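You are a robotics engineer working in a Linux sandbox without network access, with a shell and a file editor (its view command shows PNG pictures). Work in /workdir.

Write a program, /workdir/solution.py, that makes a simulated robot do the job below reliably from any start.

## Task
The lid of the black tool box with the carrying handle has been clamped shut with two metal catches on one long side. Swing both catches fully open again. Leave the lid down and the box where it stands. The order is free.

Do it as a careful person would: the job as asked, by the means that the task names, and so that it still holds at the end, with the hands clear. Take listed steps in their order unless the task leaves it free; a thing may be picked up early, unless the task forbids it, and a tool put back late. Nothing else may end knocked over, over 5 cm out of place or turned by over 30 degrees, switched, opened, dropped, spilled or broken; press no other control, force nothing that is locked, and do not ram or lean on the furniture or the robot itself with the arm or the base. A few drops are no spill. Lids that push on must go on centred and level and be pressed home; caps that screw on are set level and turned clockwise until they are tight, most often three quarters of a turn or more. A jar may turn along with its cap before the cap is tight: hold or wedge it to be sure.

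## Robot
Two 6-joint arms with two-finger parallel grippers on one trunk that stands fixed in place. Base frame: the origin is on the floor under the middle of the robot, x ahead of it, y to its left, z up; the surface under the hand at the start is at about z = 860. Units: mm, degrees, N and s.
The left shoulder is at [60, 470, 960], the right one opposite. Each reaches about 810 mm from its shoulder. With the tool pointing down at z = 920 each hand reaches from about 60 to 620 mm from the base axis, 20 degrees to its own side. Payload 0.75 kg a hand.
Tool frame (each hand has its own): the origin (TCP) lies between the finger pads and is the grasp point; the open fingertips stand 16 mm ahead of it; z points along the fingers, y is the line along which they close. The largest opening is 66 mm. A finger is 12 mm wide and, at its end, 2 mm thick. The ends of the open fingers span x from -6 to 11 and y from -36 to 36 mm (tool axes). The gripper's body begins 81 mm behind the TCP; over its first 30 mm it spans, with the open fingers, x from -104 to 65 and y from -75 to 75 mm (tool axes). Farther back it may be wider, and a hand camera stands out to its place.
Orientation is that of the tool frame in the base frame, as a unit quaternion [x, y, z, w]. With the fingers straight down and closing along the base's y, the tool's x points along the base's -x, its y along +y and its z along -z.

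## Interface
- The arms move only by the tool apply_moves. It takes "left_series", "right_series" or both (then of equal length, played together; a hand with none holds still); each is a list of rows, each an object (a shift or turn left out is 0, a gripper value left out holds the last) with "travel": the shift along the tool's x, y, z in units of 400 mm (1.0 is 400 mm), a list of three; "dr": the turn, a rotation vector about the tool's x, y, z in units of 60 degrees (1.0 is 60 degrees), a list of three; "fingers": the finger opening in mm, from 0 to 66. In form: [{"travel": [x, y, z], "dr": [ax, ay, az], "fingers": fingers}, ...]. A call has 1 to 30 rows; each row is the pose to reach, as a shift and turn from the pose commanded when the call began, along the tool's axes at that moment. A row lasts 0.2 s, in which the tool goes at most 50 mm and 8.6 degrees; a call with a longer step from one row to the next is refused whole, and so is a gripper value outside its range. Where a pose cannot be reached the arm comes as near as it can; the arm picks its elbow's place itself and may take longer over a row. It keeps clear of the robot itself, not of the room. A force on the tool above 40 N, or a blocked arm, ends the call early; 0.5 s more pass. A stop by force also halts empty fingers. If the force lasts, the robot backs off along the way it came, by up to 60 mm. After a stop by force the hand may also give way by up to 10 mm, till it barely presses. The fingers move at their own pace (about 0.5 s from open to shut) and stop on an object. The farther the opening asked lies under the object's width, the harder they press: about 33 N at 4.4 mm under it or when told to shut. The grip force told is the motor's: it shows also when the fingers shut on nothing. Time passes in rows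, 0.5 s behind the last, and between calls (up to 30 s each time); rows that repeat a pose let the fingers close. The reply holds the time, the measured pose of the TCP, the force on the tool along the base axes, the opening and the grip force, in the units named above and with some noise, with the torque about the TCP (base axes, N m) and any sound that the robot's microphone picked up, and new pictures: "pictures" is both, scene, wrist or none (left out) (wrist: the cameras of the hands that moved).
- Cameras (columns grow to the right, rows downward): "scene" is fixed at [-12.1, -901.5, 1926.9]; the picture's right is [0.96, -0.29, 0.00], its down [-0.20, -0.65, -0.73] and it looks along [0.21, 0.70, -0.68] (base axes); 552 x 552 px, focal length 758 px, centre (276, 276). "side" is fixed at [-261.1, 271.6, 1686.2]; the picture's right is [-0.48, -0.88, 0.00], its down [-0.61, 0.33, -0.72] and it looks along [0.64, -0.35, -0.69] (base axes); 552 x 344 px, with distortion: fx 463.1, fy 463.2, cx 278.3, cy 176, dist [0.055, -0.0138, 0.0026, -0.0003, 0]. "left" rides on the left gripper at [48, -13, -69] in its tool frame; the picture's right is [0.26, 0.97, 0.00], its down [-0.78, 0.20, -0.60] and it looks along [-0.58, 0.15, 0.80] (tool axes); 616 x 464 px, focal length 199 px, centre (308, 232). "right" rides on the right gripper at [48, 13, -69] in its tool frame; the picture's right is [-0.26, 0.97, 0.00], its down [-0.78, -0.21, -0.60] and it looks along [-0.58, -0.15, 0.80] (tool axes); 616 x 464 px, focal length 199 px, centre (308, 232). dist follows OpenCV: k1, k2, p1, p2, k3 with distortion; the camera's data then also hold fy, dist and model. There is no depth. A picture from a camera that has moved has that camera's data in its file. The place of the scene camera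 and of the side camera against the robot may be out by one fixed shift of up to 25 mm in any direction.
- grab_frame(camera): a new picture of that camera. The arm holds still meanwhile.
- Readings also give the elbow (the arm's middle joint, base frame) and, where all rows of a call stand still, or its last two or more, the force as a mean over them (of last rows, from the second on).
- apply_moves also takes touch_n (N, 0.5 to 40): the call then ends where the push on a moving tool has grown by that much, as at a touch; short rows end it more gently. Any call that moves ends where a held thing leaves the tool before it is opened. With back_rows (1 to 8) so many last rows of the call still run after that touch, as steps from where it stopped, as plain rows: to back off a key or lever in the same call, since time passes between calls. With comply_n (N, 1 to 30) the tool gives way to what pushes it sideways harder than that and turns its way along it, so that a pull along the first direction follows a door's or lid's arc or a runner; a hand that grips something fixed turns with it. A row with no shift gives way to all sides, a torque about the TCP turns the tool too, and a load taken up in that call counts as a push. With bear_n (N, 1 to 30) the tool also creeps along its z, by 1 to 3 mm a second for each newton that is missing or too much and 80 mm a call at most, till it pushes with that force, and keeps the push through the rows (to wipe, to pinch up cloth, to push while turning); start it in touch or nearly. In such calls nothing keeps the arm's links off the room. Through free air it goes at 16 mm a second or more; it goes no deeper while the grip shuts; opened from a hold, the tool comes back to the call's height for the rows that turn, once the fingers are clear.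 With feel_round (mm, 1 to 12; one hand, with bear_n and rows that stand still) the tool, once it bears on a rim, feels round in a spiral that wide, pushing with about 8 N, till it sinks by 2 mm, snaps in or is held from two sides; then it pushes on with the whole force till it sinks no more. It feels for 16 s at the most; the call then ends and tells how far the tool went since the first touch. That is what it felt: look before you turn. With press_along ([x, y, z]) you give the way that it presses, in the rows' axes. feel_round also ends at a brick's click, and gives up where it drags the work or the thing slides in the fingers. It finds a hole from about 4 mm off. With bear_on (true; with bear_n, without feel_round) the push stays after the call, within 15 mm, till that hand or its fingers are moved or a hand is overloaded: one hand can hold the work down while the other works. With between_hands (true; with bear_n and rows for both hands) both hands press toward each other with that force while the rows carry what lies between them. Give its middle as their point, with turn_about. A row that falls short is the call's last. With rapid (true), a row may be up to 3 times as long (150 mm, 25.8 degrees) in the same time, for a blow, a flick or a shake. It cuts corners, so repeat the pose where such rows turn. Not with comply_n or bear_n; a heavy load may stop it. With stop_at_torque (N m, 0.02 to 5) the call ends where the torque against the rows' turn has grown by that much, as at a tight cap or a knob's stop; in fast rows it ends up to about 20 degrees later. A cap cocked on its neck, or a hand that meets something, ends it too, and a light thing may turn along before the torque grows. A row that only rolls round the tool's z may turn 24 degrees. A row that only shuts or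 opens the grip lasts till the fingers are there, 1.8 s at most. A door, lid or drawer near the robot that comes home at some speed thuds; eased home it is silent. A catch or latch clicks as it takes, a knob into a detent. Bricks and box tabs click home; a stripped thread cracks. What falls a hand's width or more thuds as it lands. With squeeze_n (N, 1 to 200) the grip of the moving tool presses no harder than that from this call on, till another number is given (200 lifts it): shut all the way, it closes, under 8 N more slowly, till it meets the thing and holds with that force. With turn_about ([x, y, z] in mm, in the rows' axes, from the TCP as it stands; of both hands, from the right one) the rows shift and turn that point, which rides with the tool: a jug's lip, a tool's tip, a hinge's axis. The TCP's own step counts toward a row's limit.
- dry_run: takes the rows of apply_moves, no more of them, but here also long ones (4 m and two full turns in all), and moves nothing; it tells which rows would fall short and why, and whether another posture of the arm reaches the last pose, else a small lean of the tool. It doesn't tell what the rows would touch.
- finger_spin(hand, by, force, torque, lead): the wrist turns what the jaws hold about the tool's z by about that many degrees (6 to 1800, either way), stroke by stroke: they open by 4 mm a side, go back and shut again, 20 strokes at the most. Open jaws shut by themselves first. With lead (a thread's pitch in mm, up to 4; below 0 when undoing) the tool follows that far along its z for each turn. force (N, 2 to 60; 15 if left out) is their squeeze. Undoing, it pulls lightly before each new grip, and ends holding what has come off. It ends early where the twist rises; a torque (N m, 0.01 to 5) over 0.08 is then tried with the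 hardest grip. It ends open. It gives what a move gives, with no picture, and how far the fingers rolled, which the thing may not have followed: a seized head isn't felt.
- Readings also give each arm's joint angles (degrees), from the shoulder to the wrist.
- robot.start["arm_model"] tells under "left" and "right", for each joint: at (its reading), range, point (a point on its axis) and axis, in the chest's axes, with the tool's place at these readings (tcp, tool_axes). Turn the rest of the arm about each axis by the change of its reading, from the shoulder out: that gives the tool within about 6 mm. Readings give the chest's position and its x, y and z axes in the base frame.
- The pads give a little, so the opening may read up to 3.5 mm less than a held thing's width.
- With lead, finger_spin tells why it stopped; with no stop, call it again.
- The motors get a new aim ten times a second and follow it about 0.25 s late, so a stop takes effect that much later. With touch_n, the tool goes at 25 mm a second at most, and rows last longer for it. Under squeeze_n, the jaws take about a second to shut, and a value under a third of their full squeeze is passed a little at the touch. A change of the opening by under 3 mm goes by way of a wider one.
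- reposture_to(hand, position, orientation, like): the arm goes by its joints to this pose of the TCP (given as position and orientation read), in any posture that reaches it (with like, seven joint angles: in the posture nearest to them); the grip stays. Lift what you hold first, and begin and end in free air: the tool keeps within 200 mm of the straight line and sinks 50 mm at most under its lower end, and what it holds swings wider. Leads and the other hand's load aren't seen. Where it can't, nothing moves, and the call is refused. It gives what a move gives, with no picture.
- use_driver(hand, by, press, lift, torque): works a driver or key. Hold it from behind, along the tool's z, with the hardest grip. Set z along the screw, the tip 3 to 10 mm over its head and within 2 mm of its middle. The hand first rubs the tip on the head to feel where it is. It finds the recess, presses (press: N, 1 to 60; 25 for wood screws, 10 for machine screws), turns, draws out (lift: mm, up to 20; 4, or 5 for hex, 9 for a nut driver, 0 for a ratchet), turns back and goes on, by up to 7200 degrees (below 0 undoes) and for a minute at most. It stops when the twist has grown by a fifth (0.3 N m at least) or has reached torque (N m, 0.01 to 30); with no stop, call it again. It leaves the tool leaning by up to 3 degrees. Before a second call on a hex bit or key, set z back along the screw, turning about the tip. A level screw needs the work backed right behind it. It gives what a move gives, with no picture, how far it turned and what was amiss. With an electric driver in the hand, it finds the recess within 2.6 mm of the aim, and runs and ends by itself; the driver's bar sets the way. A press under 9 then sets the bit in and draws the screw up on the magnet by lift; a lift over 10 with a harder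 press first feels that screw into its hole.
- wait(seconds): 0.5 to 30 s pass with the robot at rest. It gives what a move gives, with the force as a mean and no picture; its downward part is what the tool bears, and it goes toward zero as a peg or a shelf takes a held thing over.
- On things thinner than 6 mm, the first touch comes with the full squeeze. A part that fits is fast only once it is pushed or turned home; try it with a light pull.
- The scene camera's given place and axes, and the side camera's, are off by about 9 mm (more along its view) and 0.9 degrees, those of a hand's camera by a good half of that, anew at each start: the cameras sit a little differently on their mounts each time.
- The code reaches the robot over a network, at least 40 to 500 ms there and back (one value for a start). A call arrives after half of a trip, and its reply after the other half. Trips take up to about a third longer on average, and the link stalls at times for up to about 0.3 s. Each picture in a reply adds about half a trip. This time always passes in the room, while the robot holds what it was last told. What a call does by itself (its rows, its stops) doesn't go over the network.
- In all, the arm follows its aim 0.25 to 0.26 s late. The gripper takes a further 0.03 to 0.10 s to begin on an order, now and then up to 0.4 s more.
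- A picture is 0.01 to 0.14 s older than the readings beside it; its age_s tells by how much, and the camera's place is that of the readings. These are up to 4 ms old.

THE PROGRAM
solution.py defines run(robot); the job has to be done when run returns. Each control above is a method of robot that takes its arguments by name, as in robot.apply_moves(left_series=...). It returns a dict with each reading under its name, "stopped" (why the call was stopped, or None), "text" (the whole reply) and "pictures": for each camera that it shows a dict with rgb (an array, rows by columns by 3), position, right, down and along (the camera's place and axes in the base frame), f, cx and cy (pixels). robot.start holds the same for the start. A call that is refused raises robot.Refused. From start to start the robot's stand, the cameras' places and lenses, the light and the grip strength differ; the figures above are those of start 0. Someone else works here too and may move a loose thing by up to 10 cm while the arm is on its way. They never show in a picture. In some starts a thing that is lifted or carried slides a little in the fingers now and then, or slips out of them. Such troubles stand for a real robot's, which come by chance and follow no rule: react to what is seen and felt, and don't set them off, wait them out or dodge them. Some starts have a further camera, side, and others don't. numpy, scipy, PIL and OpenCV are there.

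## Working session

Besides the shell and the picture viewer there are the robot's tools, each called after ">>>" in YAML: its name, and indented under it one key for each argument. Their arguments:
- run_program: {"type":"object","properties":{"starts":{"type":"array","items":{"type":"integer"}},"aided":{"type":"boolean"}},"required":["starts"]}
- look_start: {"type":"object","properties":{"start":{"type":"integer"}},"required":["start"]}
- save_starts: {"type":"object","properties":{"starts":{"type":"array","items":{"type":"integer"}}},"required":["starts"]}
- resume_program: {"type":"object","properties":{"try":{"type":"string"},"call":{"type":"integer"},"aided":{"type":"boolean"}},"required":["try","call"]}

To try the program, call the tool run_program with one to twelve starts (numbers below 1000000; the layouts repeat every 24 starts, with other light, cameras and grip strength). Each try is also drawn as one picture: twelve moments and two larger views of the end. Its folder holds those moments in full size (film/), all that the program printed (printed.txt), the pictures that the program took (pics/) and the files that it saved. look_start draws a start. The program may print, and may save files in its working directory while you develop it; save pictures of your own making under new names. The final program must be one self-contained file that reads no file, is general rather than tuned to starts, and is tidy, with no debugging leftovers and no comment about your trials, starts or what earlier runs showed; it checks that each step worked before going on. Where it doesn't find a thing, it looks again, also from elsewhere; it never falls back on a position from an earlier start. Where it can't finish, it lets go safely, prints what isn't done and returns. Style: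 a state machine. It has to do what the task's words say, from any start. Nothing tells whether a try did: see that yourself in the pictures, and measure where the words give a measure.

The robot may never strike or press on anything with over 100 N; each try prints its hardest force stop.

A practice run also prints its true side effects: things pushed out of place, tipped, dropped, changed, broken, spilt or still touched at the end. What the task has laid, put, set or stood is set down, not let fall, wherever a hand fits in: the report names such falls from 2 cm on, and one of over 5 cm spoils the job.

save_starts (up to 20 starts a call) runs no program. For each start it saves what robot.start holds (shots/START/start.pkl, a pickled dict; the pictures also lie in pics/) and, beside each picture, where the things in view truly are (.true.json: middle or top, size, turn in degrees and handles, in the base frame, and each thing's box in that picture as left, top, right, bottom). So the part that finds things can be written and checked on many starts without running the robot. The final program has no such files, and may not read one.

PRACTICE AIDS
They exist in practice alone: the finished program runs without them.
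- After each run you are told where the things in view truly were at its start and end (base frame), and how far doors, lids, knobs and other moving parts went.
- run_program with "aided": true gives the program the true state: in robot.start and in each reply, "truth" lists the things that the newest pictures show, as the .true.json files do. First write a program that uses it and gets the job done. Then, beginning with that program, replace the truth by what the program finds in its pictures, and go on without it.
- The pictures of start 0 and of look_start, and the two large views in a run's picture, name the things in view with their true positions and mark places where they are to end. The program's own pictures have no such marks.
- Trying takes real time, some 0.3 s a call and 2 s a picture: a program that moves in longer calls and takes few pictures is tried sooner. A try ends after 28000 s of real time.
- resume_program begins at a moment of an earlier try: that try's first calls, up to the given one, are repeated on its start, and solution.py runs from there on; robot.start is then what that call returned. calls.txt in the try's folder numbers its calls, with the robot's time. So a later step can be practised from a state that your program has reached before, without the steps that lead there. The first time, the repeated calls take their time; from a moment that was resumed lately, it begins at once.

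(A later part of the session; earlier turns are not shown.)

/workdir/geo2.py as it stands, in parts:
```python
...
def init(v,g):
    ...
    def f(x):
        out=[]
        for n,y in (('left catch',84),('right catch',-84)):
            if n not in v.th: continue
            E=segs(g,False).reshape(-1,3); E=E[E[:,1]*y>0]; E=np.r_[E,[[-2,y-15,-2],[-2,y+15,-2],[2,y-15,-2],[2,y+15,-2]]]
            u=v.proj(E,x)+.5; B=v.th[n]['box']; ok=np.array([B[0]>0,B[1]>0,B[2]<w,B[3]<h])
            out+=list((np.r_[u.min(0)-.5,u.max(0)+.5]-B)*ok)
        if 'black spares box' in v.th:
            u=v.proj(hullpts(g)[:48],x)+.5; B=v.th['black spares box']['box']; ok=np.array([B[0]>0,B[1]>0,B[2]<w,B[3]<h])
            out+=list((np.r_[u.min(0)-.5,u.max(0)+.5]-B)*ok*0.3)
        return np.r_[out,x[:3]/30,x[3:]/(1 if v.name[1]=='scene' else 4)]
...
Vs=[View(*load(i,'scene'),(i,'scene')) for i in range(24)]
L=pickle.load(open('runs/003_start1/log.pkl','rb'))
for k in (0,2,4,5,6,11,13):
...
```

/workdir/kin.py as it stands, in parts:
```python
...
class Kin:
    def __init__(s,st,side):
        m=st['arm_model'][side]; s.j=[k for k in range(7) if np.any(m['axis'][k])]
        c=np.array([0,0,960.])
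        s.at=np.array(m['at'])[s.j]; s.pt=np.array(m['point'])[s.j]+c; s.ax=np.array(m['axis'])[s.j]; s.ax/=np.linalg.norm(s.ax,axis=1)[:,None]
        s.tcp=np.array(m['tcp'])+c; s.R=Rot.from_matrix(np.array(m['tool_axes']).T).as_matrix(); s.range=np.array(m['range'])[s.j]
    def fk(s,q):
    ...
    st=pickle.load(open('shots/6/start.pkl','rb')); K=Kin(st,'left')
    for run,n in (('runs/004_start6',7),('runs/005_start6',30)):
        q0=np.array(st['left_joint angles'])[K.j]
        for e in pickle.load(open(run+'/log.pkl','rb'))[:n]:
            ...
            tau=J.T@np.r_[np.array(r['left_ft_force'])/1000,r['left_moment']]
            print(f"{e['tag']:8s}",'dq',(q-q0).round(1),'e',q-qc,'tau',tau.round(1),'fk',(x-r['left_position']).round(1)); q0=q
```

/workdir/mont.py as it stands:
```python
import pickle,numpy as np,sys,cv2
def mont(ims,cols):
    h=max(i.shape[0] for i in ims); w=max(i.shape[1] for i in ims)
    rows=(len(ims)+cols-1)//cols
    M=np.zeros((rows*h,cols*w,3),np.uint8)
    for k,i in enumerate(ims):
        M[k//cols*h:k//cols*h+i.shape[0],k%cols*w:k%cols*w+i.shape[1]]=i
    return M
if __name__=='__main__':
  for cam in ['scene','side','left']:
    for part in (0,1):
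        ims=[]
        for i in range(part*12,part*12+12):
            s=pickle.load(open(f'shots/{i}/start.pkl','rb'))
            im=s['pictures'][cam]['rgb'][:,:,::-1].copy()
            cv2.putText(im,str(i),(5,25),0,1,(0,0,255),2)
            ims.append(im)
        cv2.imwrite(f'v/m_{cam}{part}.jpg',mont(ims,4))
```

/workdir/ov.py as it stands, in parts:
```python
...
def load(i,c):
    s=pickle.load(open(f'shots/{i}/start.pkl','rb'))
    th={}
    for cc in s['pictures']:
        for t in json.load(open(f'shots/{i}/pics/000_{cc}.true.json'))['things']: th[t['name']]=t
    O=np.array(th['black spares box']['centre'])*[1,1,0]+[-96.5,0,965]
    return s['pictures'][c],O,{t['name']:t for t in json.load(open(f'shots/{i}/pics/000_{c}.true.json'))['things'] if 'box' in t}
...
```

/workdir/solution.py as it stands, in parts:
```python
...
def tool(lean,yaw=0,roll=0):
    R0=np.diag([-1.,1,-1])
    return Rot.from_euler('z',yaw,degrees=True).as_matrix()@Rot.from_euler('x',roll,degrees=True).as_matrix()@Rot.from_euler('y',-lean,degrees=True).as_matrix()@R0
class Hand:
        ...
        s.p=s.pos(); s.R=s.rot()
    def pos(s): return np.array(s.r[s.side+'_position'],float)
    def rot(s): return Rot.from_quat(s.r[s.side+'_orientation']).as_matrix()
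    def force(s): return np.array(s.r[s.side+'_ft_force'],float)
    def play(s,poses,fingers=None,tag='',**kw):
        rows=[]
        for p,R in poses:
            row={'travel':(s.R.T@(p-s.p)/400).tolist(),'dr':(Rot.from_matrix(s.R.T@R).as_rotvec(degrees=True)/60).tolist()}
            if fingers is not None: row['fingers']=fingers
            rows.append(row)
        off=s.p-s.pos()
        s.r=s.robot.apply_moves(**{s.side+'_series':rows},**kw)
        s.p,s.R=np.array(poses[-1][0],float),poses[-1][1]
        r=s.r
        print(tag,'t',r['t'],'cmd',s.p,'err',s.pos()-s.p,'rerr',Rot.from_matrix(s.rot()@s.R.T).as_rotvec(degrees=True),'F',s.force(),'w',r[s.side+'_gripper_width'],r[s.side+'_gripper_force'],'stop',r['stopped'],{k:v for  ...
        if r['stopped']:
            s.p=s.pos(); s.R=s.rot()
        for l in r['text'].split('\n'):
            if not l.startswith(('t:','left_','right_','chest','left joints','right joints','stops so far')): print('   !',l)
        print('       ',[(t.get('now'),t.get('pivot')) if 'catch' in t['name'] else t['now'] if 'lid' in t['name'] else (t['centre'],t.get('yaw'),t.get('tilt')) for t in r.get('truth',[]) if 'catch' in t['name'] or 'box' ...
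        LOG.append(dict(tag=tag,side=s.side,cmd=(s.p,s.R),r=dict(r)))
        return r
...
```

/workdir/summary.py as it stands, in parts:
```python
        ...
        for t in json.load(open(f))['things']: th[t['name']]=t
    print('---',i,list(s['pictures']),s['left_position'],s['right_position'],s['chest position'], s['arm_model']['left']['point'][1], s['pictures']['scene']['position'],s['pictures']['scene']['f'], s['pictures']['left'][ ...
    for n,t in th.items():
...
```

```bash
cd /workdir && cat > dev/p0_head.py <<'E'
"""Swing both catches of the black tool box fully open.

A wire model of the box is fitted to the edges in the pictures. The nearer
hand sets its shut fingertips behind the flap of a catch, just clear of the
lid, and draws the catch round its hinge down to its stop. A picture then
tells the catch's angle; a catch that is not fully open is taken again.

Box frame: the origin lies midway between the two catch hinges, x points into
the box, y runs along the hinges, z is up. Units: mm, degrees, N.
"""
import itertools
from dataclasses import dataclass, replace
from enum import Enum, auto

import cv2
import numpy as np
from scipy.ndimage import map_coordinates
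from scipy.optimize import least_squares
from scipy.spatial.transform import Rotation

E
cat > dev/p1_vision.py <<'E'
# ------------------------------------------------------------------ the box
TABLE_Z = 860.0
HINGE_HEIGHT = 105.0
BODY_MIDDLE = 96.5
# Rounded rings round the body and the lid: z, half depth, half length, radius.
BODY_RINGS = ((-105.0, 82.4, 141.8, 13.9), (18.5, 88.4, 150.0, 13.1),
              (56.0, 85.5, 148.0, 15.0), (62.0, 84.0, 146.5, 15.0),
              (66.0, 79.0, 141.5, 12.0))
CATCH_Y = (84.0, -84.0)
CATCH_NAMES = ("left catch", "right catch")
FULLY_OPEN = 110.0
# Blocks (lowest and highest corner), measured from the middle of a hinge.
LEVER = np.array([[-1.3, -14.3, 0.0], [1.3, 14.3, 76.3]])
FLAP = np.array([[-1.3, -14.3, 73.8], [29.3, 14.3, 76.3]])
TAB = np.array([[-11.9, -11.9, 62.0], [-1.3, 11.9, 64.5]])
HINGE_PLATE = np.array([[4.2, -22.0, -10.3], [8.0, 22.0, 17.0]])
BODY_CORE = np.array([[12.0, -143.0, -100.0], [181.0, 143.0, 62.0]])

# ----------------------------------------------------------------- the hands
# Outline of one finger as its camera sees it: tool x, y from the pad, tool z.
FINGER_EDGES = np.array([[[-10.1, 1.1, -25.0], [-0.7, 0.0, 16.0]],
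                         [[-0.7, 0.0, 16.0], [9.2, 0.0, 16.0]],
                         [[9.2, 1.0, 16.0], [15.5, 8.8, -10.0]]])
# Points whose hull, with their mirror images, covers the shut fingers.
FINGER_BULK = np.array([[10.5, 3.0, 18.0], [20.0, 14.0, -18.0], [25.0, 30.0, -35.0],
                        [25.0, 36.0, -55.0], [-22.0, 36.0, -55.0], [-2.0, 3.0, 18.0]])
# The corner of the shut fingertips that draws the catch, in the tool frame.
TIP = np.array([9.2, 0.0, 16.0])

BODY, PLATES = -2, -1   # part numbers of edges; the catches have 0 and 1


def turn(axis, degrees):
    return Rotation.from_euler(axis, degrees, degrees=True).as_matrix()


def turn_by(vector):
    return Rotation.from_rotvec(vector, degrees=True).as_matrix()


def turn_vector(matrix):
    return Rotation.from_matrix(matrix).as_rotvec(degrees=True)


def unit(vectors):
    return vectors / np.maximum(np.linalg.norm(vectors, axis=-1, keepdims=True), 1e-9)


@dataclass
class Box:
    """Pose of the box, the angles of its catches, and how well a picture bears them out."""
    origin: np.ndarray
    axes: np.ndarray
    angles: np.ndarray
    evidence: float = 0.0
    body_match: float = 0.0
    catch_match: tuple = (0.0, 0.0)

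    @property
    def yaw(self):
        return np.degrees(np.arctan2(-self.axes[0, 1], self.axes[1, 1]))

    def to_base(self, points):
        return np.asarray(points) @ self.axes.T + self.origin

    def from_base(self, points):
        return (np.asarray(points) - self.origin) @ self.axes


class View:
    """One picture with its camera, and the edges in it."""
    DIRECTIONS = 16

    def __init__(self, picture, eye=None, axes=None):
        rgb = np.ascontiguousarray(picture["rgb"])
        self.focal = np.array([picture["f"], picture.get("fy", picture["f"])], float)
        self.centre = np.array([picture["cx"], picture["cy"]]) - 0.5
        if picture.get("dist") is not None:
            lens = np.vstack([np.c_[np.diag(self.focal), self.centre], [0, 0, 1]])
            rgb = cv2.undistort(rgb, lens, np.asarray(picture["dist"], float))
        self.eye = np.array(picture["position"], float) if eye is None else eye
        self.axes = camera_axes(picture) if axes is None else axes
        self.rgb = cv2.GaussianBlur(rgb.astype(np.float32), (0, 0), 0.7)
        self.dim = 0.15 * float(np.percentile(self.rgb, 90)) + 2.0
        self.free = np.zeros(rgb.shape[:2], np.uint8)
        self.free[4:-4, 4:-4] = 1
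        self._maps = {}

    def project(self, points):
        seen = (points - self.eye) @ self.axes
        return seen[..., :2] / np.maximum(seen[..., 2:], 1.0) * self.focal + self.centre

    def edges(self, points, tangents):
        """Pixels, normals and pixels per millimetre of short pieces of edge."""
        pixels = self.project(points)
        run = self.project(points + tangents) - pixels
        return pixels, unit(run[..., ::-1] * [1, -1]), np.linalg.norm(run, axis=-1)

    def hide(self, points):
        """Ignore what lies behind the convex hull of these points."""
        hull = cv2.convexHull(np.round(self.project(points)).astype(np.int32))
        cv2.fillConvexPoly(self.free, hull, 0)

    def _cells(self, pixels):
        cells = np.clip(pixels + 0.5, 0, np.array(self.free.shape[::-1]) - 1).astype(np.intp)
        return cells[..., 1], cells[..., 0]

    def shows(self, pixels):
        return self.free[self._cells(pixels)] > 0

    def _edge_maps(self, reach):
        """For each direction, the nearness of [any edge, an edge from black to bright]."""
        if reach not in self._maps:
            level = np.log(self.rgb + self.dim)
            slope = np.stack([cv2.Sobel(level, -1, 1, 0), cv2.Sobel(level, -1, 0, 1)], -1) / 8
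            size = np.linalg.norm(slope, axis=-1) + 1e-6
            near = cv2.getStructuringElement(cv2.MORPH_ELLIPSE, (reach | 1, reach | 1))
            maps = np.zeros((2, self.DIRECTIONS) + self.free.shape, np.float32)
            for k in range(self.DIRECTIONS):
                angle = 2 * np.pi * k / self.DIRECTIONS
                rise = slope @ np.float32([np.cos(angle), np.sin(angle)])
                aligned = np.clip((abs(rise) / size - 0.88) / 0.08, 0, 1)
                kinds = ((np.clip((abs(rise) - 0.012) / 0.035, 0, 1) * aligned).max(-1),
                         np.clip((rise[..., 0] - 0.02) / 0.06, 0, 1) * aligned[..., 0])
                for kind, found in enumerate(kinds):
                    found = cv2.GaussianBlur(found * self.free, (0, 0), 0.6)
                    maps[kind, k] = cv2.GaussianBlur(cv2.dilate(found, near), (0, 0), 0.3 + reach / 2)
            self._maps[reach] = maps
        return self._maps[reach]

    def match(self, pixels, normals, outline, reach=0):
        """0 to 1: is there such an edge within about `reach` pixels?"""
        direction = np.arctan2(normals[..., 1], normals[..., 0]) / (2 * np.pi)
        direction = np.round(direction * self.DIRECTIONS).astype(np.intp) % self.DIRECTIONS
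        return self._edge_maps(reach)[(outline.astype(np.intp), direction, *self._cells(pixels))]

    def nearest_edges(self, pixels, normals, outline, reach):
        """The likeliest edge across each pixel, and its strength from 0 to 1."""
        offsets = np.arange(-reach - 1.5, reach + 1.6, 0.5)
        lines = pixels[:, None] + offsets[:, None] * normals[:, None]
        colours = np.stack([map_coordinates(self.rgb[..., c], [lines[..., 1], lines[..., 0]],
                                            order=1, mode="nearest") for c in range(3)], -1)
        rise = (colours[:, 4:] - colours[:, :-4]) / 2
        rise = np.where(outline[:, None], rise[..., 0], np.sqrt((rise ** 2).mean(-1)))
        before, peak, after = rise[:, :-2], rise[:, 1:-1], rise[:, 2:]
        contrast = peak / (colours[:, 3:-3].mean(-1) + self.dim)
        strength = np.tanh(np.maximum(contrast - 0.012, 0) / np.where(outline, 0.12, 0.06)[:, None])
        strength *= (peak >= before) & (peak > after)
        offsets = offsets[3:-3]
        best = np.arange(len(pixels)), (strength * np.exp(-0.5 * (offsets / reach) ** 2)).argmax(1)
        bend = np.maximum(2 * peak[best] - before[best] - after[best], 1e-6)
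        offset = offsets[best[1]] + np.clip(0.25 * (after[best] - before[best]) / bend, -0.5, 0.5)
        found = pixels + offset[:, None] * normals
        return found, strength[best] * self.shows(found)


def camera_axes(picture):
    return Rotation.from_matrix(np.array([picture[k] for k in ("right", "down", "along")]).T).as_matrix()


# ---------------------------------------------------------- the wire model
def body_points():
    points = []
    for z, depth, length, radius in BODY_RINGS:
        for quarter, (sx, sy) in enumerate(((1, 1), (-1, 1), (-1, -1), (1, -1))):
            for angle in np.radians(np.linspace(0, 90, 6) + 90 * quarter):
                points.append([BODY_MIDDLE + sx * (depth - radius) + radius * np.cos(angle),
                               sy * (length - radius) + radius * np.sin(angle), z])
    return np.array(points)


def catch_lines():
    (front, _, foot), (back, half, top) = LEVER
    under, end = FLAP[0, 2], FLAP[1, 0]
    profile = [(front, foot), (front, top), (end, top), (end, under), (back, under), (back, foot)]
    lines = [[[x, -half, z], [x, half, z]] for x, z in profile[1:4]]
    for (x0, z0), (x1, z1) in zip(profile, profile[1:]):
        lines += [[[x0, y, z0], [x1, y, z1]] for y in (-half, half)]
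    (out, _, low), (root, half, high) = TAB
    for z in (low, high):
        lines.append([[out, -half, z], [out, half, z]])
        lines += [[[out, y, z], [root, y, z]] for y in (-half, half)]
    return np.array(lines)


def plate_lines():
    (x, _, low), (_, half, high) = HINGE_PLATE
    corners = [[x, -half, high], [x, -half, low], [x, half, low], [x, half, high]]
    return np.array(list(zip(corners, corners[1:])))


def pieces(lines, spacing):
    """Cut lines into short pieces: their middles, directions and lengths."""
    runs = lines[:, 1] - lines[:, 0]
    lengths = np.linalg.norm(runs, axis=1)
    counts = np.maximum(np.round(lengths / spacing), 1).astype(int)
    line = np.repeat(np.arange(len(lines)), counts)
    share = np.concatenate([(np.arange(n) + 0.5) / n for n in counts])
    return lines[line, 0] + runs[line] * share[:, None], unit(runs)[line], (lengths / counts)[line]


BODY_POINTS = body_points()
CATCH_PIECES = pieces(catch_lines(), 3.0)
PLATE_PIECES = pieces(plate_lines(), 5.0)


def behind(block, eye, points):
    """Which points does the block hide from the eye?"""
    rays = points - eye
    crossings = (block + [[0.15], [-0.15]] - eye)[:, None] / np.where(abs(rays) < 1e-9, 1e-9, rays)
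    enter, leave = crossings.min(0).max(1), crossings.max(0).min(1)
    return (enter < leave) & (enter < 1) & (leave > 0)


def swing(catch, angle):
    """Turn and shift that take a catch's own points into the box frame."""
    return turn("y", -angle), np.array([0.0, CATCH_Y[catch], 0.0])


class Wires:
    """The pieces of edge that can be seen of a box from one place, in the box frame."""

    def __init__(self, box, eye):
        eye = box.from_base(eye)
        rays = BODY_POINTS - eye
        ground = rays[:, :2] / np.maximum(-rays[:, 2:], 1.0)
        rim = BODY_POINTS[cv2.convexHull(np.float32(ground), clockwise=True, returnPoints=False)[:, 0]]
        groups = [(*pieces(np.stack([rim, np.roll(rim, -1, 0)], 1), 6.0), BODY)]
        blocks = [(BODY_CORE, np.eye(3), np.zeros(3))]
        for catch, angle in enumerate(box.angles):
            for (points, tangents, lengths), solids, by, part in (
                    (CATCH_PIECES, (LEVER, FLAP, TAB), angle, catch),
                    (PLATE_PIECES, (HINGE_PLATE,), 0.0, PLATES)):
                axes, hinge = swing(catch, by)
                groups.append((points @ axes.T + hinge, tangents @ axes.T, lengths, part))
                blocks += [(solid, axes, hinge) for solid in solids]
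        points, tangents, lengths = (np.concatenate([g[k] for g in groups]) for k in range(3))
        parts = np.concatenate([np.full(len(g[0]), g[3]) for g in groups])
        seen = np.ones(len(points), bool)
        for block, axes, origin in blocks:
            hidden = behind(block, (eye - origin) @ axes, (points - origin) @ axes)
            seen &= ~hidden | ((parts == BODY) & (block is BODY_CORE))
        self.points, self.tangents = points[seen], tangents[seen]
        self.lengths, self.parts = lengths[seen], parts[seen]
        self.outline = self.parts == BODY

    def in_view(self, view, box):
        """Pixels, normals and shown lengths (pixels) of the pieces."""
        pixels, normals, scale = view.edges(box.to_base(self.points), self.tangents @ box.axes.T)
        return pixels, normals, np.minimum(scale, 2.0) * self.lengths * view.shows(pixels)


# --------------------------------------------------------------- the fitting
CHANCE_MATCH = 0.35   # edges that match less than this count against a fit


def rate(view, box):
    """The box with the measures of how well the picture bears it out."""
    wires = Wires(box, view.eye)
    pixels, normals, lengths = wires.in_view(view, box)
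    match = view.match(pixels, normals, wires.outline)

    def share(part, least):
        shown = lengths * (wires.parts == part)
        return float(match @ shown / max(shown.sum(), least))

    return replace(box, evidence=float((match - CHANCE_MATCH) @ lengths),
                   body_match=share(BODY, 150), catch_match=(share(0, 60), share(1, 60)))


def fit_box(view, box, prior, slack, reaches):
    """Draw the model onto the nearest edges; slack is the prior's error in height and tilt."""
    height, tilt = slack
    stiffness = np.array([60, 60, height, tilt, tilt, 15, 3, 3], float) ** -2
    for reach in reaches:
        wires = Wires(box, view.eye)
        pixels, normals, lengths = wires.in_view(view, box)
        found, strength = view.nearest_edges(pixels, normals, wires.outline, reach)
        errors = ((found - pixels) * normals).sum(1)
        points = box.to_base(wires.points)
        motions = list(np.eye(3)) + [np.radians(np.cross(axis, points - box.origin)) for axis in np.eye(3)]
        opening = np.radians(np.cross(-box.axes[:, 1], points - box.origin))
        motions += [opening * (wires.parts == catch)[:, None] for catch in range(2)]
        slopes = np.array([((view.project(points + 0.01 * m) - pixels) * normals).sum(1) / 0.01
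                           for m in motions])
        scale = view.focal[0] / np.linalg.norm(points - view.eye, axis=1)
        variance = (reach / 4) ** 2 + (np.where(wires.parts < 0, 0.6, 0.1) * scale) ** 2
        weights = strength * np.minimum(lengths / 6, 1) / variance / (1 + errors ** 2 / (4 * variance)) ** 2
        pull = np.r_[prior.origin - box.origin, turn_vector(prior.axes @ box.axes.T), 0, 0]
        step = np.linalg.solve((slopes * weights) @ slopes.T + np.diag(stiffness),
                               slopes @ (weights * errors) + stiffness * pull)
        box = Box(box.origin + step[:3], turn_by(step[3:6]) @ box.axes,
                  np.clip(box.angles + step[6:] * (box.angles > 0), 0, FULLY_OPEN + 5))
    return rate(view, box)


def candidates(view, guesses, spread, step, yaws, reach, count):
    """The best distinct poses among level shifts and turns of the guesses."""
    line = np.arange(-spread, spread + 0.1, step)
    shifts = np.array([[x, y, 0.0] for x in line for y in line])
    found = []
    for guess, yaw in itertools.product(guesses, yaws):
        box = replace(guess, axes=turn("z", yaw) @ guess.axes)
        wires = Wires(box, view.eye)
        few = slice(None, None, 3)
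        pixels, normals, scale = view.edges(box.to_base(wires.points[few]) + shifts[:, None],
                                            wires.tangents[few] @ box.axes.T)
        lengths = np.minimum(scale, 2.0) * wires.lengths[few] * view.shows(pixels)
        lengths *= np.where(wires.outline[few], 1.0, 0.4)
        scores = ((view.match(pixels, normals, wires.outline[few], reach) - CHANCE_MATCH) * lengths).sum(1)
        found += [(scores[k], replace(box, origin=box.origin + shifts[k])) for k in np.argsort(-scores)[:12]]
    chosen = []
    for _, box in sorted(found, key=lambda item: -item[0]):
        if all(np.linalg.norm(box.origin - other.origin) + 2 * abs(box.yaw - other.yaw) > 2.5 * step
               for other in chosen):
            chosen.append(box)
            if len(chosen) == count:
                break
    return chosen


def search_table(view):
    """Look for the box, with its catches shut, anywhere on the table before the robot."""
    places = [np.array([x, y, TABLE_Z + HINGE_HEIGHT]) for x in range(270, 631, 120) for y in range(-420, 421, 120)]
    guesses = [Box(place, np.eye(3), np.zeros(2)) for place in places]
    fits = [fit_box(view, box, box, (15, 1.5), (8, 5, 3, 2))
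            for box in candidates(view, guesses, 56, 8, range(-42, 43, 6), 6, 10)]
    return max(fits, key=lambda box: box.evidence)


def read_angles(view, box):
    """Try every angle of each catch and keep the one that the picture shows."""
    for catch in range(2):
        trials = [rate(view, replace(box, angles=np.where(np.arange(2) == catch, angle, box.angles)))
                  for angle in np.arange(0, FULLY_OPEN + 3, 2.0)]
        box = max(trials, key=lambda trial: trial.evidence)
    return box


def fit_mount(picture, eye, axes, opening):
    """Place and axes of a hand's camera in the tool frame, from the open fingers; None if unsure."""
    view = View(picture, eye, axes)
    finger = FINGER_EDGES + [0, opening / 2, 0]
    lines = np.concatenate([finger, finger[:, ::-1] * [1, -1, 1]])
    share = np.linspace(0.15, 0.85, 10)[:, None]
    points = np.concatenate([a + (b - a) * share for a, b in lines])
    tangents = np.repeat(unit(lines[:, 1] - lines[:, 0]), len(share), axis=0)
    outline = np.ones(len(points), bool)

    def moved(error):
        return (points - eye - error[:3]) @ turn_by(error[3:]) + eye

    shifts = np.array(list(itertools.product(np.arange(-16, 16.1, 1.6), repeat=3)))
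    pixels, normals, _ = view.edges(points - shifts[:, None], tangents)
    error = np.r_[shifts[view.match(pixels, normals, outline, 3).sum(1).argmax()], 0, 0, 0]
    for reach in (6, 4, 2):
        pixels, normals, _ = view.edges(moved(error), tangents)
        found, strength = view.nearest_edges(pixels, normals, outline, reach)

        def misfit(trial):
            return np.r_[((view.project(moved(trial)) - found) * normals).sum(1) * strength / 0.5,
                         trial[:3] / 5, trial[3:] / 0.4]

        error = least_squares(misfit, error, loss="soft_l1").x
    good = (abs(misfit(error)[:-6]) < 2) & (strength > 0.5)
    if good.reshape(len(lines), -1).mean(1).min() < 0.6:
        return None
    return eye + error[:3], turn_by(error[3:]) @ axes

E
cat > dev/vt.py <<'E'
import sys,pickle,json,time,os
exec(open('/workdir/dev/p0_head.py').read()+open('/workdir/dev/p1_vision.py').read())
sys.path.insert(0,'/workdir')
from mont import mont
np.set_printoptions(precision=1,suppress=True,linewidth=200)
def draw(view,box,size=600,crop=True,label=''):
    w=Wires(box,view.eye); px,n,l=w.in_view(view,box); ok=l>0
    H,W=view.free.shape
    lo,hi=(np.maximum(px[ok].min(0)-25,0).astype(int),np.minimum(px[ok].max(0)+25,[W,H]).astype(int)) if crop and ok.any() else (np.zeros(2,int),np.array([W,H]))
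    if not isinstance(crop,bool):
        k=ok&(w.parts==crop[0]); c=(px[k].min(0)+px[k].max(0))/2; r=max(px[k].max(0)-px[k].min(0))/2+15; lo=np.maximum(c-r,0).astype(int); hi=np.minimum(c+r,[W,H]).astype(int)
    S=size/max(hi-lo); rgb=255*(view.rgb/255)**.7; rgb[view.free==0]+=[0,0,40]
    im=cv2.resize(np.clip(rgb,0,255).astype(np.uint8)[lo[1]:hi[1],lo[0]:hi[0],::-1],None,fx=S,fy=S,interpolation=cv2.INTER_CUBIC)
    m=view.match(px,n,w.outline)
    for p,mm in zip(px[ok],m[ok]): cv2.circle(im,tuple(np.round((p-lo+.5)*S-.5).astype(int)),1,(0,255,0) if mm>.5 else (0,0,255),-1)
    cv2.putText(im,label,(5,20),0,.6,(255,0,255),2)
    return im
def true_box(things):
    T={t['name']:t for t in things}; b=T['black spares box']; A=turn('z',b['yaw']+90)
    return Box(np.array(b['centre'])+A@[-96.5,0,44],A,np.array([T[n]['now'] if n in T else np.nan for n in CATCH_NAMES]))
def start(i):
    s=pickle.load(open(f'/workdir/shots/{i}/start.pkl','rb')); th=[]
    for c in s['pictures']: th+=json.load(open(f'/workdir/shots/{i}/pics/000_{c}.true.json'))['things']
    return s,true_box(th)
E
cat > dev/t_search.py <<'E'
from vt import *
for i in map(int,sys.argv[1:]):
    s,tb=start(i); out=f'{i:3d}'
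    for c in ('scene','side'):
        if c not in s['pictures']: continue
        t=time.time(); v=View(s['pictures'][c]); b=search_table(v)
        out+=f' | {c} {b.origin-tb.origin} yaw {b.yaw:.1f} ev {b.evidence:.0f} m {b.body_match:.2f} {b.catch_match[0]:.2f} {b.catch_match[1]:.2f} {time.time()-t:.1f}s'
    print(out,flush=True)
E
cd dev && python3 t_search.py $(seq 0 23)
```

```text
  0 | scene [-23.2   7.1   8.1] yaw 0.7 ev 285 m 0.61 0.68 0.80 4.5s | side [-26.4  -2.6   1.1] yaw 0.5 ev 287 m 0.68 0.66 0.58 4.1s
  1 | scene [  2.4 -11.7   7.7] yaw -0.2 ev 407 m 0.81 0.61 0.62 4.2s | side [-28.    5.2   2.6] yaw 0.1 ev 285 m 0.50 0.72 0.73 4.2s
  2 | scene [  8.  -10.5   2.9] yaw 0.4 ev 419 m 0.76 0.67 0.62 4.6s | side [ 25.  -23.9   5.9] yaw -0.2 ev 263 m 0.75 0.61 0.75 3.8s
  3 | scene [11.1 27.5 -8.6] yaw -0.0 ev 178 m 0.57 0.25 0.51 4.5s | side [9.5 1.3 6.8] yaw -1.4 ev 289 m 0.83 0.62 0.68 3.8s
  4 | scene [  7.7 -11.2   8.7] yaw -0.4 ev 411 m 0.78 0.69 0.63 4.1s | side [-5.1  8.1  0.4] yaw 0.2 ev 210 m 0.51 0.39 0.77 4.2s
  5 | scene [27.3 -1.4  5. ] yaw 0.3 ev 327 m 0.80 0.55 0.72 3.9s | side [  7.8 -20.8  -0.7] yaw -0.2 ev 215 m 0.77 0.67 0.72 4.0s
  6 | scene [ 17.   14.3 -13.1] yaw -0.8 ev 228 m 0.56 0.69 0.54 4.0s | side [-10.2  24.9  -6. ] yaw 0.3 ev 293 m 0.62 0.61 0.72 3.8s
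  7 | scene [-13.9  -5.4  -9.3] yaw -0.3 ev 264 m 0.56 0.59 0.62 4.1s | side [-22.8  -8.1  -1.3] yaw 0.2 ev 216 m 0.42 0.64 0.73 4.0s
  8 | scene [ -4.7 -16.1   7.7] yaw 0.2 ev 404 m 0.76 0.72 0.76 3.9s | side [12.4  8.1  6. ] yaw 0.2 ev 144 m 0.42 0.56 0.74 4.0s
  9 | scene [-4.3  3.   9.3] yaw 0.7 ev 525 m 0.84 0.65 0.72 3.9s | side [11.2 -3.4  4.1] yaw 0.3 ev 297 m 0.87 0.65 0.71 3.4s
 10 | scene [  4.6 -15.5   6.8] yaw -0.3 ev 441 m 0.81 0.68 0.77 4.4s | side [ 8.1 -2.9 -0.5] yaw -0.1 ev 294 m 0.58 0.70 0.76 4.4s
 11 | scene [ 5.  -1.9 -9.8] yaw 1.3 ev 287 m 0.32 0.80 0.66 4.3s | side [  5.9 -16.3   3.1] yaw 0.4 ev 308 m 0.83 0.72 0.69 3.4s
 12 | scene [-20.8 -29.7   1. ] yaw 0.7 ev 472 m 0.72 0.63 0.71 4.4s | side [ -6.5 -13.7 -18. ] yaw 0.1 ev 325 m 0.73 0.66 0.62 4.5s
 13 | scene [-24.6 -10.   -2.9] yaw -0.1 ev 365 m 0.66 0.58 0.63 4.5s | side [-11.9   2.6   7.4] yaw -0.1 ev 288 m 0.90 0.65 0.66 3.6s
 14 | scene [12.  15.6  9.9] yaw 0.9 ev 266 m 0.46 0.70 0.69 4.7s | side [ -9.6 -18.9  15.4] yaw 0.0 ev 293 m 0.75 0.65 0.78 4.2s
 15 | scene [-10.8 -19.5  15. ] yaw -0.1 ev 375 m 0.83 0.69 0.69 4.1s | side [  5.8 -21.9  11.4] yaw -0.4 ev 154 m 0.60 0.64 0.71 4.0s
 16 | scene [-27.3  17.4  -4.9] yaw 0.2 ev 379 m 0.59 0.50 0.65 4.7s | side [-20.2  -5.2  -0.8] yaw 0.3 ev 308 m 0.81 0.63 0.66 3.7s
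 17 | scene [-10.7 -14.8  17.5] yaw 0.7 ev 389 m 0.77 0.69 0.78 4.5s | side [ -3.8 -10.2  -4.5] yaw 0.2 ev 169 m 0.59 0.58 0.62 4.3s
 18 | scene [-12.7  33.3   6.2] yaw 0.7 ev 494 m 0.74 0.53 0.66 4.7s | side [ 0.7 17.5  7. ] yaw -0.2 ev 318 m 0.80 0.77 0.68 3.7s
 19 | scene [16.7 16.  14.9] yaw -1.4 ev 58 m 0.39 0.43 0.40 4.4s | side [-1.6 16.7  2.8] yaw 0.2 ev 309 m 0.63 0.67 0.65 4.2s
 20 | scene [  6.3   4.1 -10. ] yaw -0.5 ev 312 m 0.84 0.57 0.58 4.3s | side [-13.4  -7.5   0.5] yaw -0.3 ev 347 m 0.63 0.68 0.76 4.6s
 21 | scene [-33.8   3.9  11.9] yaw 1.1 ev 359 m 0.69 0.76 0.74 4.4s | side [-3.5 -4.2  0.6] yaw 0.3 ev 288 m 0.60 0.74 0.68 4.5s
 22 | scene [  1.8 -35.2   7.4] yaw -0.1 ev 479 m 0.83 0.69 0.75 4.5s | side [-22.4 -19.7   3.2] yaw -0.3 ev 172 m 0.86 0.63 0.65 3.7s
 23 | scene [-18.7 -18.9  14.8] yaw 0.2 ev 308 m 0.49 0.68 0.78 4.7s | side [-11.9  -5.3   7.3] yaw 0.3 ev 220 m 0.51 0.50 0.75 4.3s
```

```bash
cd /workdir && cat > dev/p2_arm.py <<'E'
# ------------------------------------------------------------------ the arms
ROW_TRAVEL, ROW_TURN, MOST_ROWS = 400.0, 60.0, 30
TOOL_DOWN = np.diag([-1.0, 1.0, -1.0])
JOINT_PLAY = np.array([0.25, 0.95, 0.55, 0.1, 0.3, 0.25])   # first guess of each joint's lag
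JOINT_MARGIN = np.array([5.0, 5.0, 28.0, 5.0, 7.0, 5.0])    # kept from the joints' ends in planning
WIDE_OPEN, SHUT = 66, 0
FAST, SLOW = 28.0, 5.0   # mm a row


class Trouble(Exception):
    """A move could not be made, or was stopped."""


class Chain:
    """Kinematics of one arm in the base frame."""

    def __init__(self, start, side):
        model = start["arm_model"][side]
        chest, chest_axes = np.array(start["chest position"]), np.array(start["chest axes"])
        self.joints = [k for k, axis in enumerate(model["axis"]) if np.any(axis)]
        self.zero = np.array(model["at"])[self.joints]
        self.low, self.high = np.array(model["range"])[self.joints].T
        self.points = np.array(model["point"])[self.joints] @ chest_axes + chest
        self.axes = unit(np.array(model["axis"])[self.joints] @ chest_axes)
        self.tcp = np.array(model["tcp"]) @ chest_axes + chest
        self.tool = Rotation.from_matrix((np.array(model["tool_axes"]) @ chest_axes).T).as_matrix()

    def forward(self, angles):
        """Place and axes of the tool, and their rates by the joints."""
        axes, shift, lines = np.eye(3), np.zeros(3), []
        for joint, axis, point in zip(turn_by(self.axes * (angles - self.zero)[:, None]), self.axes, self.points):
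            lines.append((axes @ axis, axes @ point + shift))
            shift, axes = shift + axes @ (point - joint @ point), axes @ joint
        place = axes @ self.tcp + shift
        return place, axes @ self.tool, np.array([np.r_[np.cross(a, place - p), a] for a, p in lines]).T

    def inverse(self, place, axes, angles, margin=1.0):
        """Joint angles near the given ones for this tool pose; None if it is out of reach."""
        weight = np.repeat([1.0, 200.0], 3)
        for _ in range(40):
            at, at_axes, rates = self.forward(angles)
            miss = weight * np.r_[place - at, np.radians(turn_vector(axes @ at_axes.T))]
            if np.linalg.norm(miss) < 0.02:
                return angles
            rates = rates * weight[:, None]
            step = np.degrees(np.linalg.solve(rates.T @ rates + 25 * np.eye(6), rates.T @ miss))
            angles = np.clip(angles + step * min(1, 20 / abs(step).max()), self.low + margin, self.high - margin)
        return None


class Arm:
    """One arm with its hand and camera. Poses are (place of the TIP, tool axes)."""

    def __init__(self, robot, side):
        self.robot, self.side, self.reading = robot, side, robot.start
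        self.chain = Chain(robot.start, side)
        self.shoulder = self.chain.points[1]
        self.outward = np.sign(self.shoulder[1])
        self.command = self.tcp, self.axes
        self.lag = np.array([JOINT_PLAY, -JOINT_PLAY])   # going backward, going forward
        picture = robot.start["pictures"].get(side) or robot.grab_frame(camera=side)["pictures"][side]
        self.given_mount = (picture["position"] - self.tcp) @ self.axes, self.axes.T @ camera_axes(picture)
        self.mount = None

    def read(self, name):
        return np.array(self.reading[f"{self.side}_{name}"], float)

    @property
    def tcp(self):
        return self.read("position")

    @property
    def axes(self):
        return Rotation.from_quat(self.read("orientation")).as_matrix()

    @property
    def tip(self):
        return self.tcp + self.axes @ TIP

    @property
    def angles(self):
        return self.read("joint angles")[self.chain.joints]

    def reaches(self, tip, axes):
        return self.chain.inverse(tip - axes @ TIP, axes, self.angles, JOINT_MARGIN) is not None

    def view(self):
        """The hand camera's picture of the last move, taken with the fingers shut."""
        eye, axes = self.mount
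        view = View(self.reading["pictures"][self.side], self.tcp + self.axes @ eye, self.axes @ axes)
        view.hide(np.concatenate([FINGER_BULK, FINGER_BULK * [1, -1, 1]]) @ self.axes.T + self.tcp)
        return view

    def move(self, poses, pace=FAST, fingers=None, picture=False):
        """Go through the poses in straight lines, each joint's aim leading by its lag."""
        path = self._joint_path(poses, pace)
        aims, ways = self._aims(path)
        aims += aims[-1:] * (2 if fingers is not None else 1)
        for first in range(0, len(aims), MOST_ROWS):
            last = first + MOST_ROWS >= len(aims)
            self._play(aims[first:first + MOST_ROWS], fingers, picture and last)
        return aims[-1], ways

    def move_freely(self, poses, **options):
        """A move that touches nothing, and so shows how far the joints lag."""
        aim, ways = self.move(poses, **options)
        for joint in np.flatnonzero(abs(ways) > 0.8):
            self.lag[int(ways[joint] > 0), joint] = np.clip((self.angles - aim)[joint], -2.5, 2.5)

    def _joint_path(self, poses, pace):
        path = [self.chain.inverse(self.tcp, self.axes, self.angles, -5.0)]
        for (tip0, axes0), (tip1, axes1) in zip([(self.tip, self.axes), *poses], poses):
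            twist = turn_vector(axes1 @ axes0.T)
            steps = int(np.ceil(max(np.linalg.norm(tip1 - tip0) / pace, np.linalg.norm(twist) / 4, 1)))
            for share in np.arange(1, steps + 1) / steps:
                axes = turn_by(share * twist) @ axes0
                path.append(self.chain.inverse(tip0 + share * (tip1 - tip0) - axes @ TIP, axes, path[-1]))
                if path[-1] is None:
                    raise Trouble(f"the {self.side} hand's way is out of reach")
        return path

    def _aims(self, path):
        """Joint aims that make the joints follow the path, and each joint's last run one way."""
        held = self.chain.inverse(*self.command, path[0], -5.0)
        lead = np.zeros(6) if held is None else held - path[0]
        aims, ways = [], np.zeros(6)
        for here, there in zip(path, path[1:]):
            step = there - here
            ways = np.where(ways * step < 0, step, ways + step)
            lead = np.where(abs(ways) > 0.05, -np.where(ways > 0, self.lag[1], self.lag[0]), lead)
            if not aims:
                aims.append(here + lead)
            aims.append(there + lead)
        return [np.clip(aim, self.chain.low + 1, self.chain.high - 1) for aim in aims], ways

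    def _play(self, aims, fingers, picture):
        place, axes = self.command
        poses = [self.chain.forward(aim)[:2] for aim in aims]
        rows = [{"travel": ((to - place) @ axes / ROW_TRAVEL).tolist(),
                 "dr": (turn_vector(axes.T @ to_axes) / ROW_TURN).tolist()} for to, to_axes in poses]
        if fingers is not None:
            rows = [{**row, "fingers": fingers} for row in rows]
        self.reading = self.robot.apply_moves(**{f"{self.side}_series": rows},
                                              pictures="wrist" if picture else "none")
        self.command = poses[-1]
        if self.reading["stopped"] or np.linalg.norm(self.tcp - poses[-1][0]) > 35:
            self.command = self.tcp, self.axes
            raise Trouble(self.reading["stopped"] or f"the {self.side} hand fell short")


E
cat > dev/p3_job.py <<'E'
# ------------------------------------------------------------------- the job
REST = np.array([290.0, 1140.0])            # x and z of a waiting tip, before its shoulder
LOOKOUT = np.array([-70.0, 70.0, 170.0])    # from a hinge; y is toward the arm's own side
LOOKOUT_LEAN = 18.0
CLEAR_HEIGHT = 125.0                        # over the hinges: above the carrying handle
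HOVER = 22.0                                # over the place where the tip goes in
# The tip's way round a hinge: bearing from upright, radius, forward lean of the tool.
ARC = np.array([[-27.0, 79.5, 5.0], [-21.0, 77.0, 5.0], [10.0, 76.0, 7.0],
                [80.0, 61.0, 22.0], [113.0, 58.0, 25.0]])
FLAP_LEAD = 27.0                            # the tip goes in this many degrees behind the catch's angle
OPEN_ENOUGH = 106.0
MOST_STROKES, MOST_SETBACKS = 5, 8


class State(Enum):
    PARK = auto()
    FIND = auto()
    CHOOSE = auto()
    INSPECT = auto()
    ALIGN = auto()
    SWING = auto()
    WITHDRAW = auto()
    FINISH = auto()
    END = auto()


def arc_point(bearing):
    radius = np.interp(bearing, ARC[:, 0], ARC[:, 1])
    return turn("y", -bearing) @ [0, 0, radius]


def arc_lean(bearing):
    return np.interp(bearing, ARC[:, 0], ARC[:, 2])


class Job:
    def __init__(self, robot):
        self.robot = robot
        self.arms = [Arm(robot, side) for side in ("left", "right")]
        self.arm = None       # the arm at work
        self.catch = None     # the catch in hand
        self.box = None       # level pose of the box, in terms of the working arm's readings
        self.skew = {arm: np.eye(3) for arm in self.arms}   # how each hand's camera turns what it sees
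        self.opened = [False, False]
        self.strokes = [0, 0]
        self.setbacks = 0

    def run(self):
        steps = {State.PARK: self.park, State.FIND: self.find, State.CHOOSE: self.choose,
                 State.INSPECT: self.inspect, State.ALIGN: self.align, State.SWING: self.swing,
                 State.WITHDRAW: self.withdraw, State.FINISH: self.finish}
        state = State.PARK
        while state is not State.END:
            state = steps[state]()

    # ---- helpers
    def rest(self, arm, **options):
        arm.move_freely([(np.array([REST[0], arm.shoulder[1], REST[1]]), TOOL_DOWN)], **options)

    def pose(self, point, lean, roll):
        """Tip at a point given from the catch's hinge; the tool leans forward and, by roll, inward."""
        lean += max(roll - 28, 0)
        axes = self.box.axes @ turn("x", -self.arm.outward * min(roll, 28)) @ turn("y", -lean) @ TOOL_DOWN
        return self.box.to_base(point + [0, CATCH_Y[self.catch], 0]), axes

    def least_roll(self, point, lean):
        for roll in range(8, 57, 4):
            if self.arm.reaches(*self.pose(point, lean, roll)):
                return roll
        raise Trouble(f"the {CATCH_NAMES[self.catch]} is out of reach")

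    def expected(self):
        """The box as the working hand's camera should see it now."""
        skew, tip = self.skew[self.arm], self.arm.tip
        return Box(tip + skew @ (self.box.origin - tip), skew @ self.box.axes, self.box.angles)

    def adopt(self, seen):
        axes, tip = turn("z", seen.yaw), self.arm.tip
        self.skew[self.arm] = seen.axes @ axes.T
        self.box = Box(tip - axes @ seen.from_base(tip), axes, seen.angles)

    def tip_from_hinge(self):
        return self.box.from_base(self.arm.tip) - [0, CATCH_Y[self.catch], 0]

    def track(self):
        view, guess = self.arm.view(), self.expected()
        fits = [fit_box(view, box, guess, (10, 2.5), (10, 6, 4, 2, 2))
                for box in candidates(view, [guess], 15, 3, (-4, 0, 4), 6, 4)]
        seen = max(fits, key=lambda box: box.evidence)
        self.adopt(seen)
        return seen.catch_match[self.catch] > 0.35

    # ---- states
    def park(self):
        for arm in self.arms:
            self.rest(arm, fingers=WIDE_OPEN, picture=True)
            arm.mount = fit_mount(arm.reading["pictures"][arm.side], *arm.given_mount, arm.read("gripper_width"))
        return State.FIND

    def find(self):
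        self.box = search_table(View(self.robot.grab_frame(camera="scene")["pictures"]["scene"]))
        self.box = Box(np.r_[self.box.origin[:2], TABLE_Z + HINGE_HEIGHT], turn("z", self.box.yaw), np.zeros(2))
        return State.CHOOSE

    def choose(self):
        left = [catch for catch in range(2) if not self.opened[catch] and self.strokes[catch] < MOST_STROKES]
        if not left:
            return State.FINISH
        self.catch = left[0]
        hinge = self.box.to_base([0, CATCH_Y[self.catch], 0])
        arm = min(self.arms, key=lambda arm: np.linalg.norm(hinge - arm.shoulder))
        if self.arm not in (None, arm):
            self.rest(self.arm)
        self.arm = arm
        return State.INSPECT

    def inspect(self):
        point = LOOKOUT * [1, self.arm.outward, 1]
        self.arm.move_freely([self.pose(point, LOOKOUT_LEAN, max(self.least_roll(point, LOOKOUT_LEAN), 16))],
                             fingers=SHUT, picture=True)
        view, guess = self.arm.view(), self.expected()
        fits = [fit_box(view, box, guess, (15, 4), (16, 10, 6, 4, 2))
                for box in candidates(view, [guess], 130, 10, range(-24, 25, 6), 12, 6)]
        seen = read_angles(view, max(fits, key=lambda box: box.evidence))
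        seen = fit_box(view, seen, guess, (15, 4), (3, 2, 2))
        self.adopt(seen)
        if seen.body_match < 0.4:
            return State.FINISH
        self.opened[self.catch] = seen.angles[self.catch] >= OPEN_ENOUGH
        if self.opened[self.catch] or self.strokes[self.catch] >= MOST_STROKES:
            return State.CHOOSE
        return State.ALIGN

    def align(self):
        self.bearing = self.box.angles[self.catch] - FLAP_LEAD
        entry, lean = arc_point(self.bearing), arc_lean(self.bearing)
        above = np.array([entry[0], 0, CLEAR_HEIGHT])
        hover = entry + [0, 0, HOVER]
        self.roll = self.least_roll(above, lean)
        self.arm.move_freely([self.pose(above, lean, self.roll)], picture=True)
        if not self.track():
            return State.FINISH
        self.arm.move_freely([self.pose(hover, lean, self.roll)], pace=2 * SLOW, picture=True)
        if not self.track():
            return State.FINISH
        for _ in range(3):
            self.arm.move([self.pose(entry, lean, self.roll)], pace=SLOW, picture=True)
            if not self.track():
                return State.FINISH
            if np.all(abs(self.tip_from_hinge() - entry) < [4, 5, 1.5]):
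                break
        return State.SWING

    def swing(self):
        self.strokes[self.catch] += 1
        end = ARC[-1, 0]
        last_roll = self.least_roll(arc_point(end), arc_lean(end))
        bearings = np.linspace(self.bearing, end, int((end - self.bearing) / 5.2) + 2)[1:]
        self.arm.move([self.pose(arc_point(b), arc_lean(b), np.interp(b, (20, 100), (self.roll, last_roll)))
                       for b in bearings], pace=2 * SLOW)
        self.box.angles[self.catch] = FULLY_OPEN
        return State.WITHDRAW

    def withdraw(self):
        rise = CLEAR_HEIGHT - self.tip_from_hinge()[2]
        self.arm.move_freely([(self.arm.tip + [0, 0, min(rise, 80)], self.arm.axes)], pace=3 * SLOW)
        return State.INSPECT

    def finish(self):
        return State.END


def run(robot):
    Job(robot).run()
E
cat > dev/p4_dev.py <<'E'


# ======================================================= development logging
import pickle, time
np.set_printoptions(precision=1, suppress=True, linewidth=200)
LOG = []
class Spy:
    def __init__(s, robot): s.r = robot; s.start = robot.start; s.Refused = robot.Refused; s.last = robot.start; LOG.append(dict(tag='start', r=dict(robot.start)))
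    def __getattr__(s, name):
        def call(**kw):
            r = getattr(s.r, name)(**kw); s.last = r
            LOG.append(dict(tag=STATE[0], r=dict(r), kw=kw))
            for l in r['text'].split('\n'):
                if not l.startswith(('t:', 'left_', 'right_', 'chest', 'left joints', 'right joints', 'stops so far')): print('   !', l)
            return r
        return call
STATE = ['']
def truth(r):
    T = {t['name']: t for t in r.get('truth', [])}
    if 'black spares box' not in T: return None
    b = T['black spares box']; A = turn('z', b['yaw'] + 90)
    if all(n in T for n in CATCH_NAMES):
        p = [np.array(T[n]['pivot']) for n in CATCH_NAMES]; d = p[0] - p[1]
        return Box((p[0] + p[1]) / 2, turn('z', np.degrees(np.arctan2(-d[0], d[1]))), np.array([T[n]['now'] for n in CATCH_NAMES]))
    return Box(np.array(b['centre']) + A @ [-96.5, 0, 44], A, np.array([T[n]['now'] if n in T else np.nan for n in CATCH_NAMES]))
def wrap_state(name):
    f = getattr(Job, name)
    def g(self):
        STATE[0] = name; print('==', name, self.catch, self.arm and self.arm.side, 't', self.robot.last['t'])
        return f(self)
    setattr(Job, name, g)
for s_ in State:
    if s_ is not State.END: wrap_state(s_.name.lower())
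_move = Arm.move
def move(self, poses, **kw):
    out = _move(self, poses, **kw); tb = truth(self.reading)
    LOG[-1].update(side=self.side, want=poses[-1], aim=out)
    print('  move err', self.tip - poses[-1][0], 'F', self.read('ft_force'), 'q', self.angles.round(0), 'true', tb and (tb.origin, round(float(tb.yaw), 1), tb.angles))
    return out
Arm.move = move
_adopt = Job.adopt
def adopt(self, seen, *a):
    _adopt(self, seen, *a); tb = truth(self.arm.reading)
    LOG[-1].update(seen=dict(seen.__dict__, angles=seen.angles.copy()), mount=self.arm.mount, catch=self.catch, side=self.arm.side)
    print('  SEEN tip', self.tip_from_hinge(), 'origin', self.box.origin - (tb.origin if tb else 0), 'rot', turn_vector(seen.axes @ (tb.axes.T if tb else np.eye(3))), 'yaw %.1f' % self.box.yaw, 'ang', seen.angles, 'ev %.0f m %.2f %.2f %.2f' % (seen.evidence, seen.body_match, *seen.catch_match))
Job.adopt = adopt
_fm = fit_mount
def fit_mount(picture, eye, axes, opening):
    m = _fm(picture, eye, axes, opening); print('  mount', m and (m[0] - eye, turn_vector(m[1] @ axes.T))); return m
_run = run
def run(robot):
    try: _run(Spy(robot))
    finally: pickle.dump(LOG, open('log.pkl', 'wb'))
E
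cat > build.sh <<'E'
#!/bin/bash
cd /workdir; cat dev/p0_head.py dev/p1_vision.py > solution.py; echo >> solution.py; cat dev/p2_arm.py dev/p3_job.py "$@" >> solution.py; python3 -c "import solution"
E
chmod +x build.sh
python3 - <<'E'
s=open('/workdir/dev/p1_vision.py').read()
s=s.replace('''        hull = cv2.convexHull(np.round(self.project(points)).astype(np.int32))
''','''        hull = cv2.convexHull(np.round(self.project(points)).astype(np.int32))
''')
E
cat > dev/t_mask.py <<'E'
from vt import *
ims=[]
for i in range(24):
    s,tb=start(i); out=str(i)
    for h in ('right','left'):
        R=Rotation.from_quat(s[h+'_orientation']).as_matrix(); p=s['pictures'][h]; e=(p['position']-s[h+'_position'])@R; a=R.T@camera_axes(p)
        m=fit_mount(p,e,a,s[h+'_gripper_width']); out+=f" | {m and (m[0]-e,turn_vector(m[1]@a.T))}"
    print(out.replace('array',''))
for run,k,d in (('003_start1',1,[-4,3,8]),('004_start6',1,[4,1,2])):
    r=pickle.load(open(f'../runs/{run}/log.pkl','rb'))[k]['r']; h='left'
    R=Rotation.from_quat(r[h+'_orientation']).as_matrix(); p=r['pictures'][h]; e=(p['position']-r[h+'_position'])@R; a=R.T@camera_axes(p); print(e)
    v=View(p,e+d,a); v.hide(np.concatenate([FINGER_BULK, FINGER_BULK * [1, -1, 1]])); im=v.rgb.copy(); im[v.free==0]+=[0,0,60]; ims.append(np.clip(im,0,255).astype(np.uint8)[...,::-1])
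cv2.imwrite('../v/z.jpg',mont(ims,2))
for e in pickle.load(open(f'../runs/003_start1/log.pkl','rb')):
    r=e['r']
    if 'left' in (r.get('pictures') or {}):
        R=Rotation.from_quat(r[h+'_orientation']).as_matrix(); p=r['pictures'][h]; print((p['position']-r[h+'_position'])@R,end='')
E
cd dev; python3 t_mask.py
```

```text
0 | (([ 0.2, -5.2,  3. ]), ([-0.1, -0.1,  0.1])) | None
1 | None | None
2 | (([-2. , -1.1,  1.8]), ([-0.7,  0.1, -0.5])) | None
3 | (([-4. , -1.2, -4.6]), ([-1.7,  0. ,  0.3])) | None
4 | None | None
5 | (([-4., -7.,  5.]), ([-0.9,  0. , -0. ])) | None
6 | (([-0.4, -2.3,  1.5]), ([-1.1,  0.1, -0.5])) | None
7 | None | None
8 | (([-0.5, -4.3, -4.4]), ([-1.2,  0.5, -0.1])) | (([-3.4, -4.5,  8.6]), ([ 2. , -0.2,  0.5]))
9 | None | None
10 | (([-1.4, -5.1, -2.4]), ([-0.4, -0.1,  0. ])) | None
11 | None | None
12 | (([ 3.6, -0.8, -3.2]), ([-1. ,  0.3, -0.7])) | None
13 | (([-0.5, -6.3,  4.8]), ([-0.1,  0.4, -0.1])) | None
14 | (([-0.9, -4.8, -4.4]), ([-0.6,  0.1,  0. ])) | None
15 | (([-1.9, -0.9, -1.9]), ([-1.5,  0.1,  0. ])) | None
16 | (([-3.1, -1.3,  5.9]), ([-0.9,  0. ,  0. ])) | None
17 | (([  8. ,   1.7, -12.7]), ([-2.2,  1. , -0.1])) | None
18 | None | None
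19 | (([-0.8, -3.1, -1.9]), ([-0.6,  0.4, -0.6])) | None
20 | (([ 1.6, -7. ,  0.8]), ([-0.8,  0.2,  0.2])) | None
21 | (([-4. , -6.4,  4.2]), ([-0.5, -0.4, -0.5])) | None
22 | (([4.8, 0.6, 1.5]), ([-1.4,  0.4, -0.3])) | None
23 | (([ 1.9, -2.6, -1.3]), ([-1. ,  0.6, -0.7])) | None
[ 47.3 -13.8 -68.6]
[ 48.4 -13.7 -68.5]
[ 47.3 -13.7 -68.6][ 47.3 -13.8 -68.6][ 47.6 -13.7 -68.5][ 47.7 -13.8 -68.6][ 48.  -13.8 -68.2][ 47.4 -13.7 -68.4][ 47.5 -13.8 -68.3][ 46.9 -12.9 -68. ][ 47.4 -12.3 -68.1][ 47.5 -12.8 -67.7][ 47.8 -13.9 -68.3][ 48.1 -13.4 -68.4][ 47.6 -13.8 -68.1]
```

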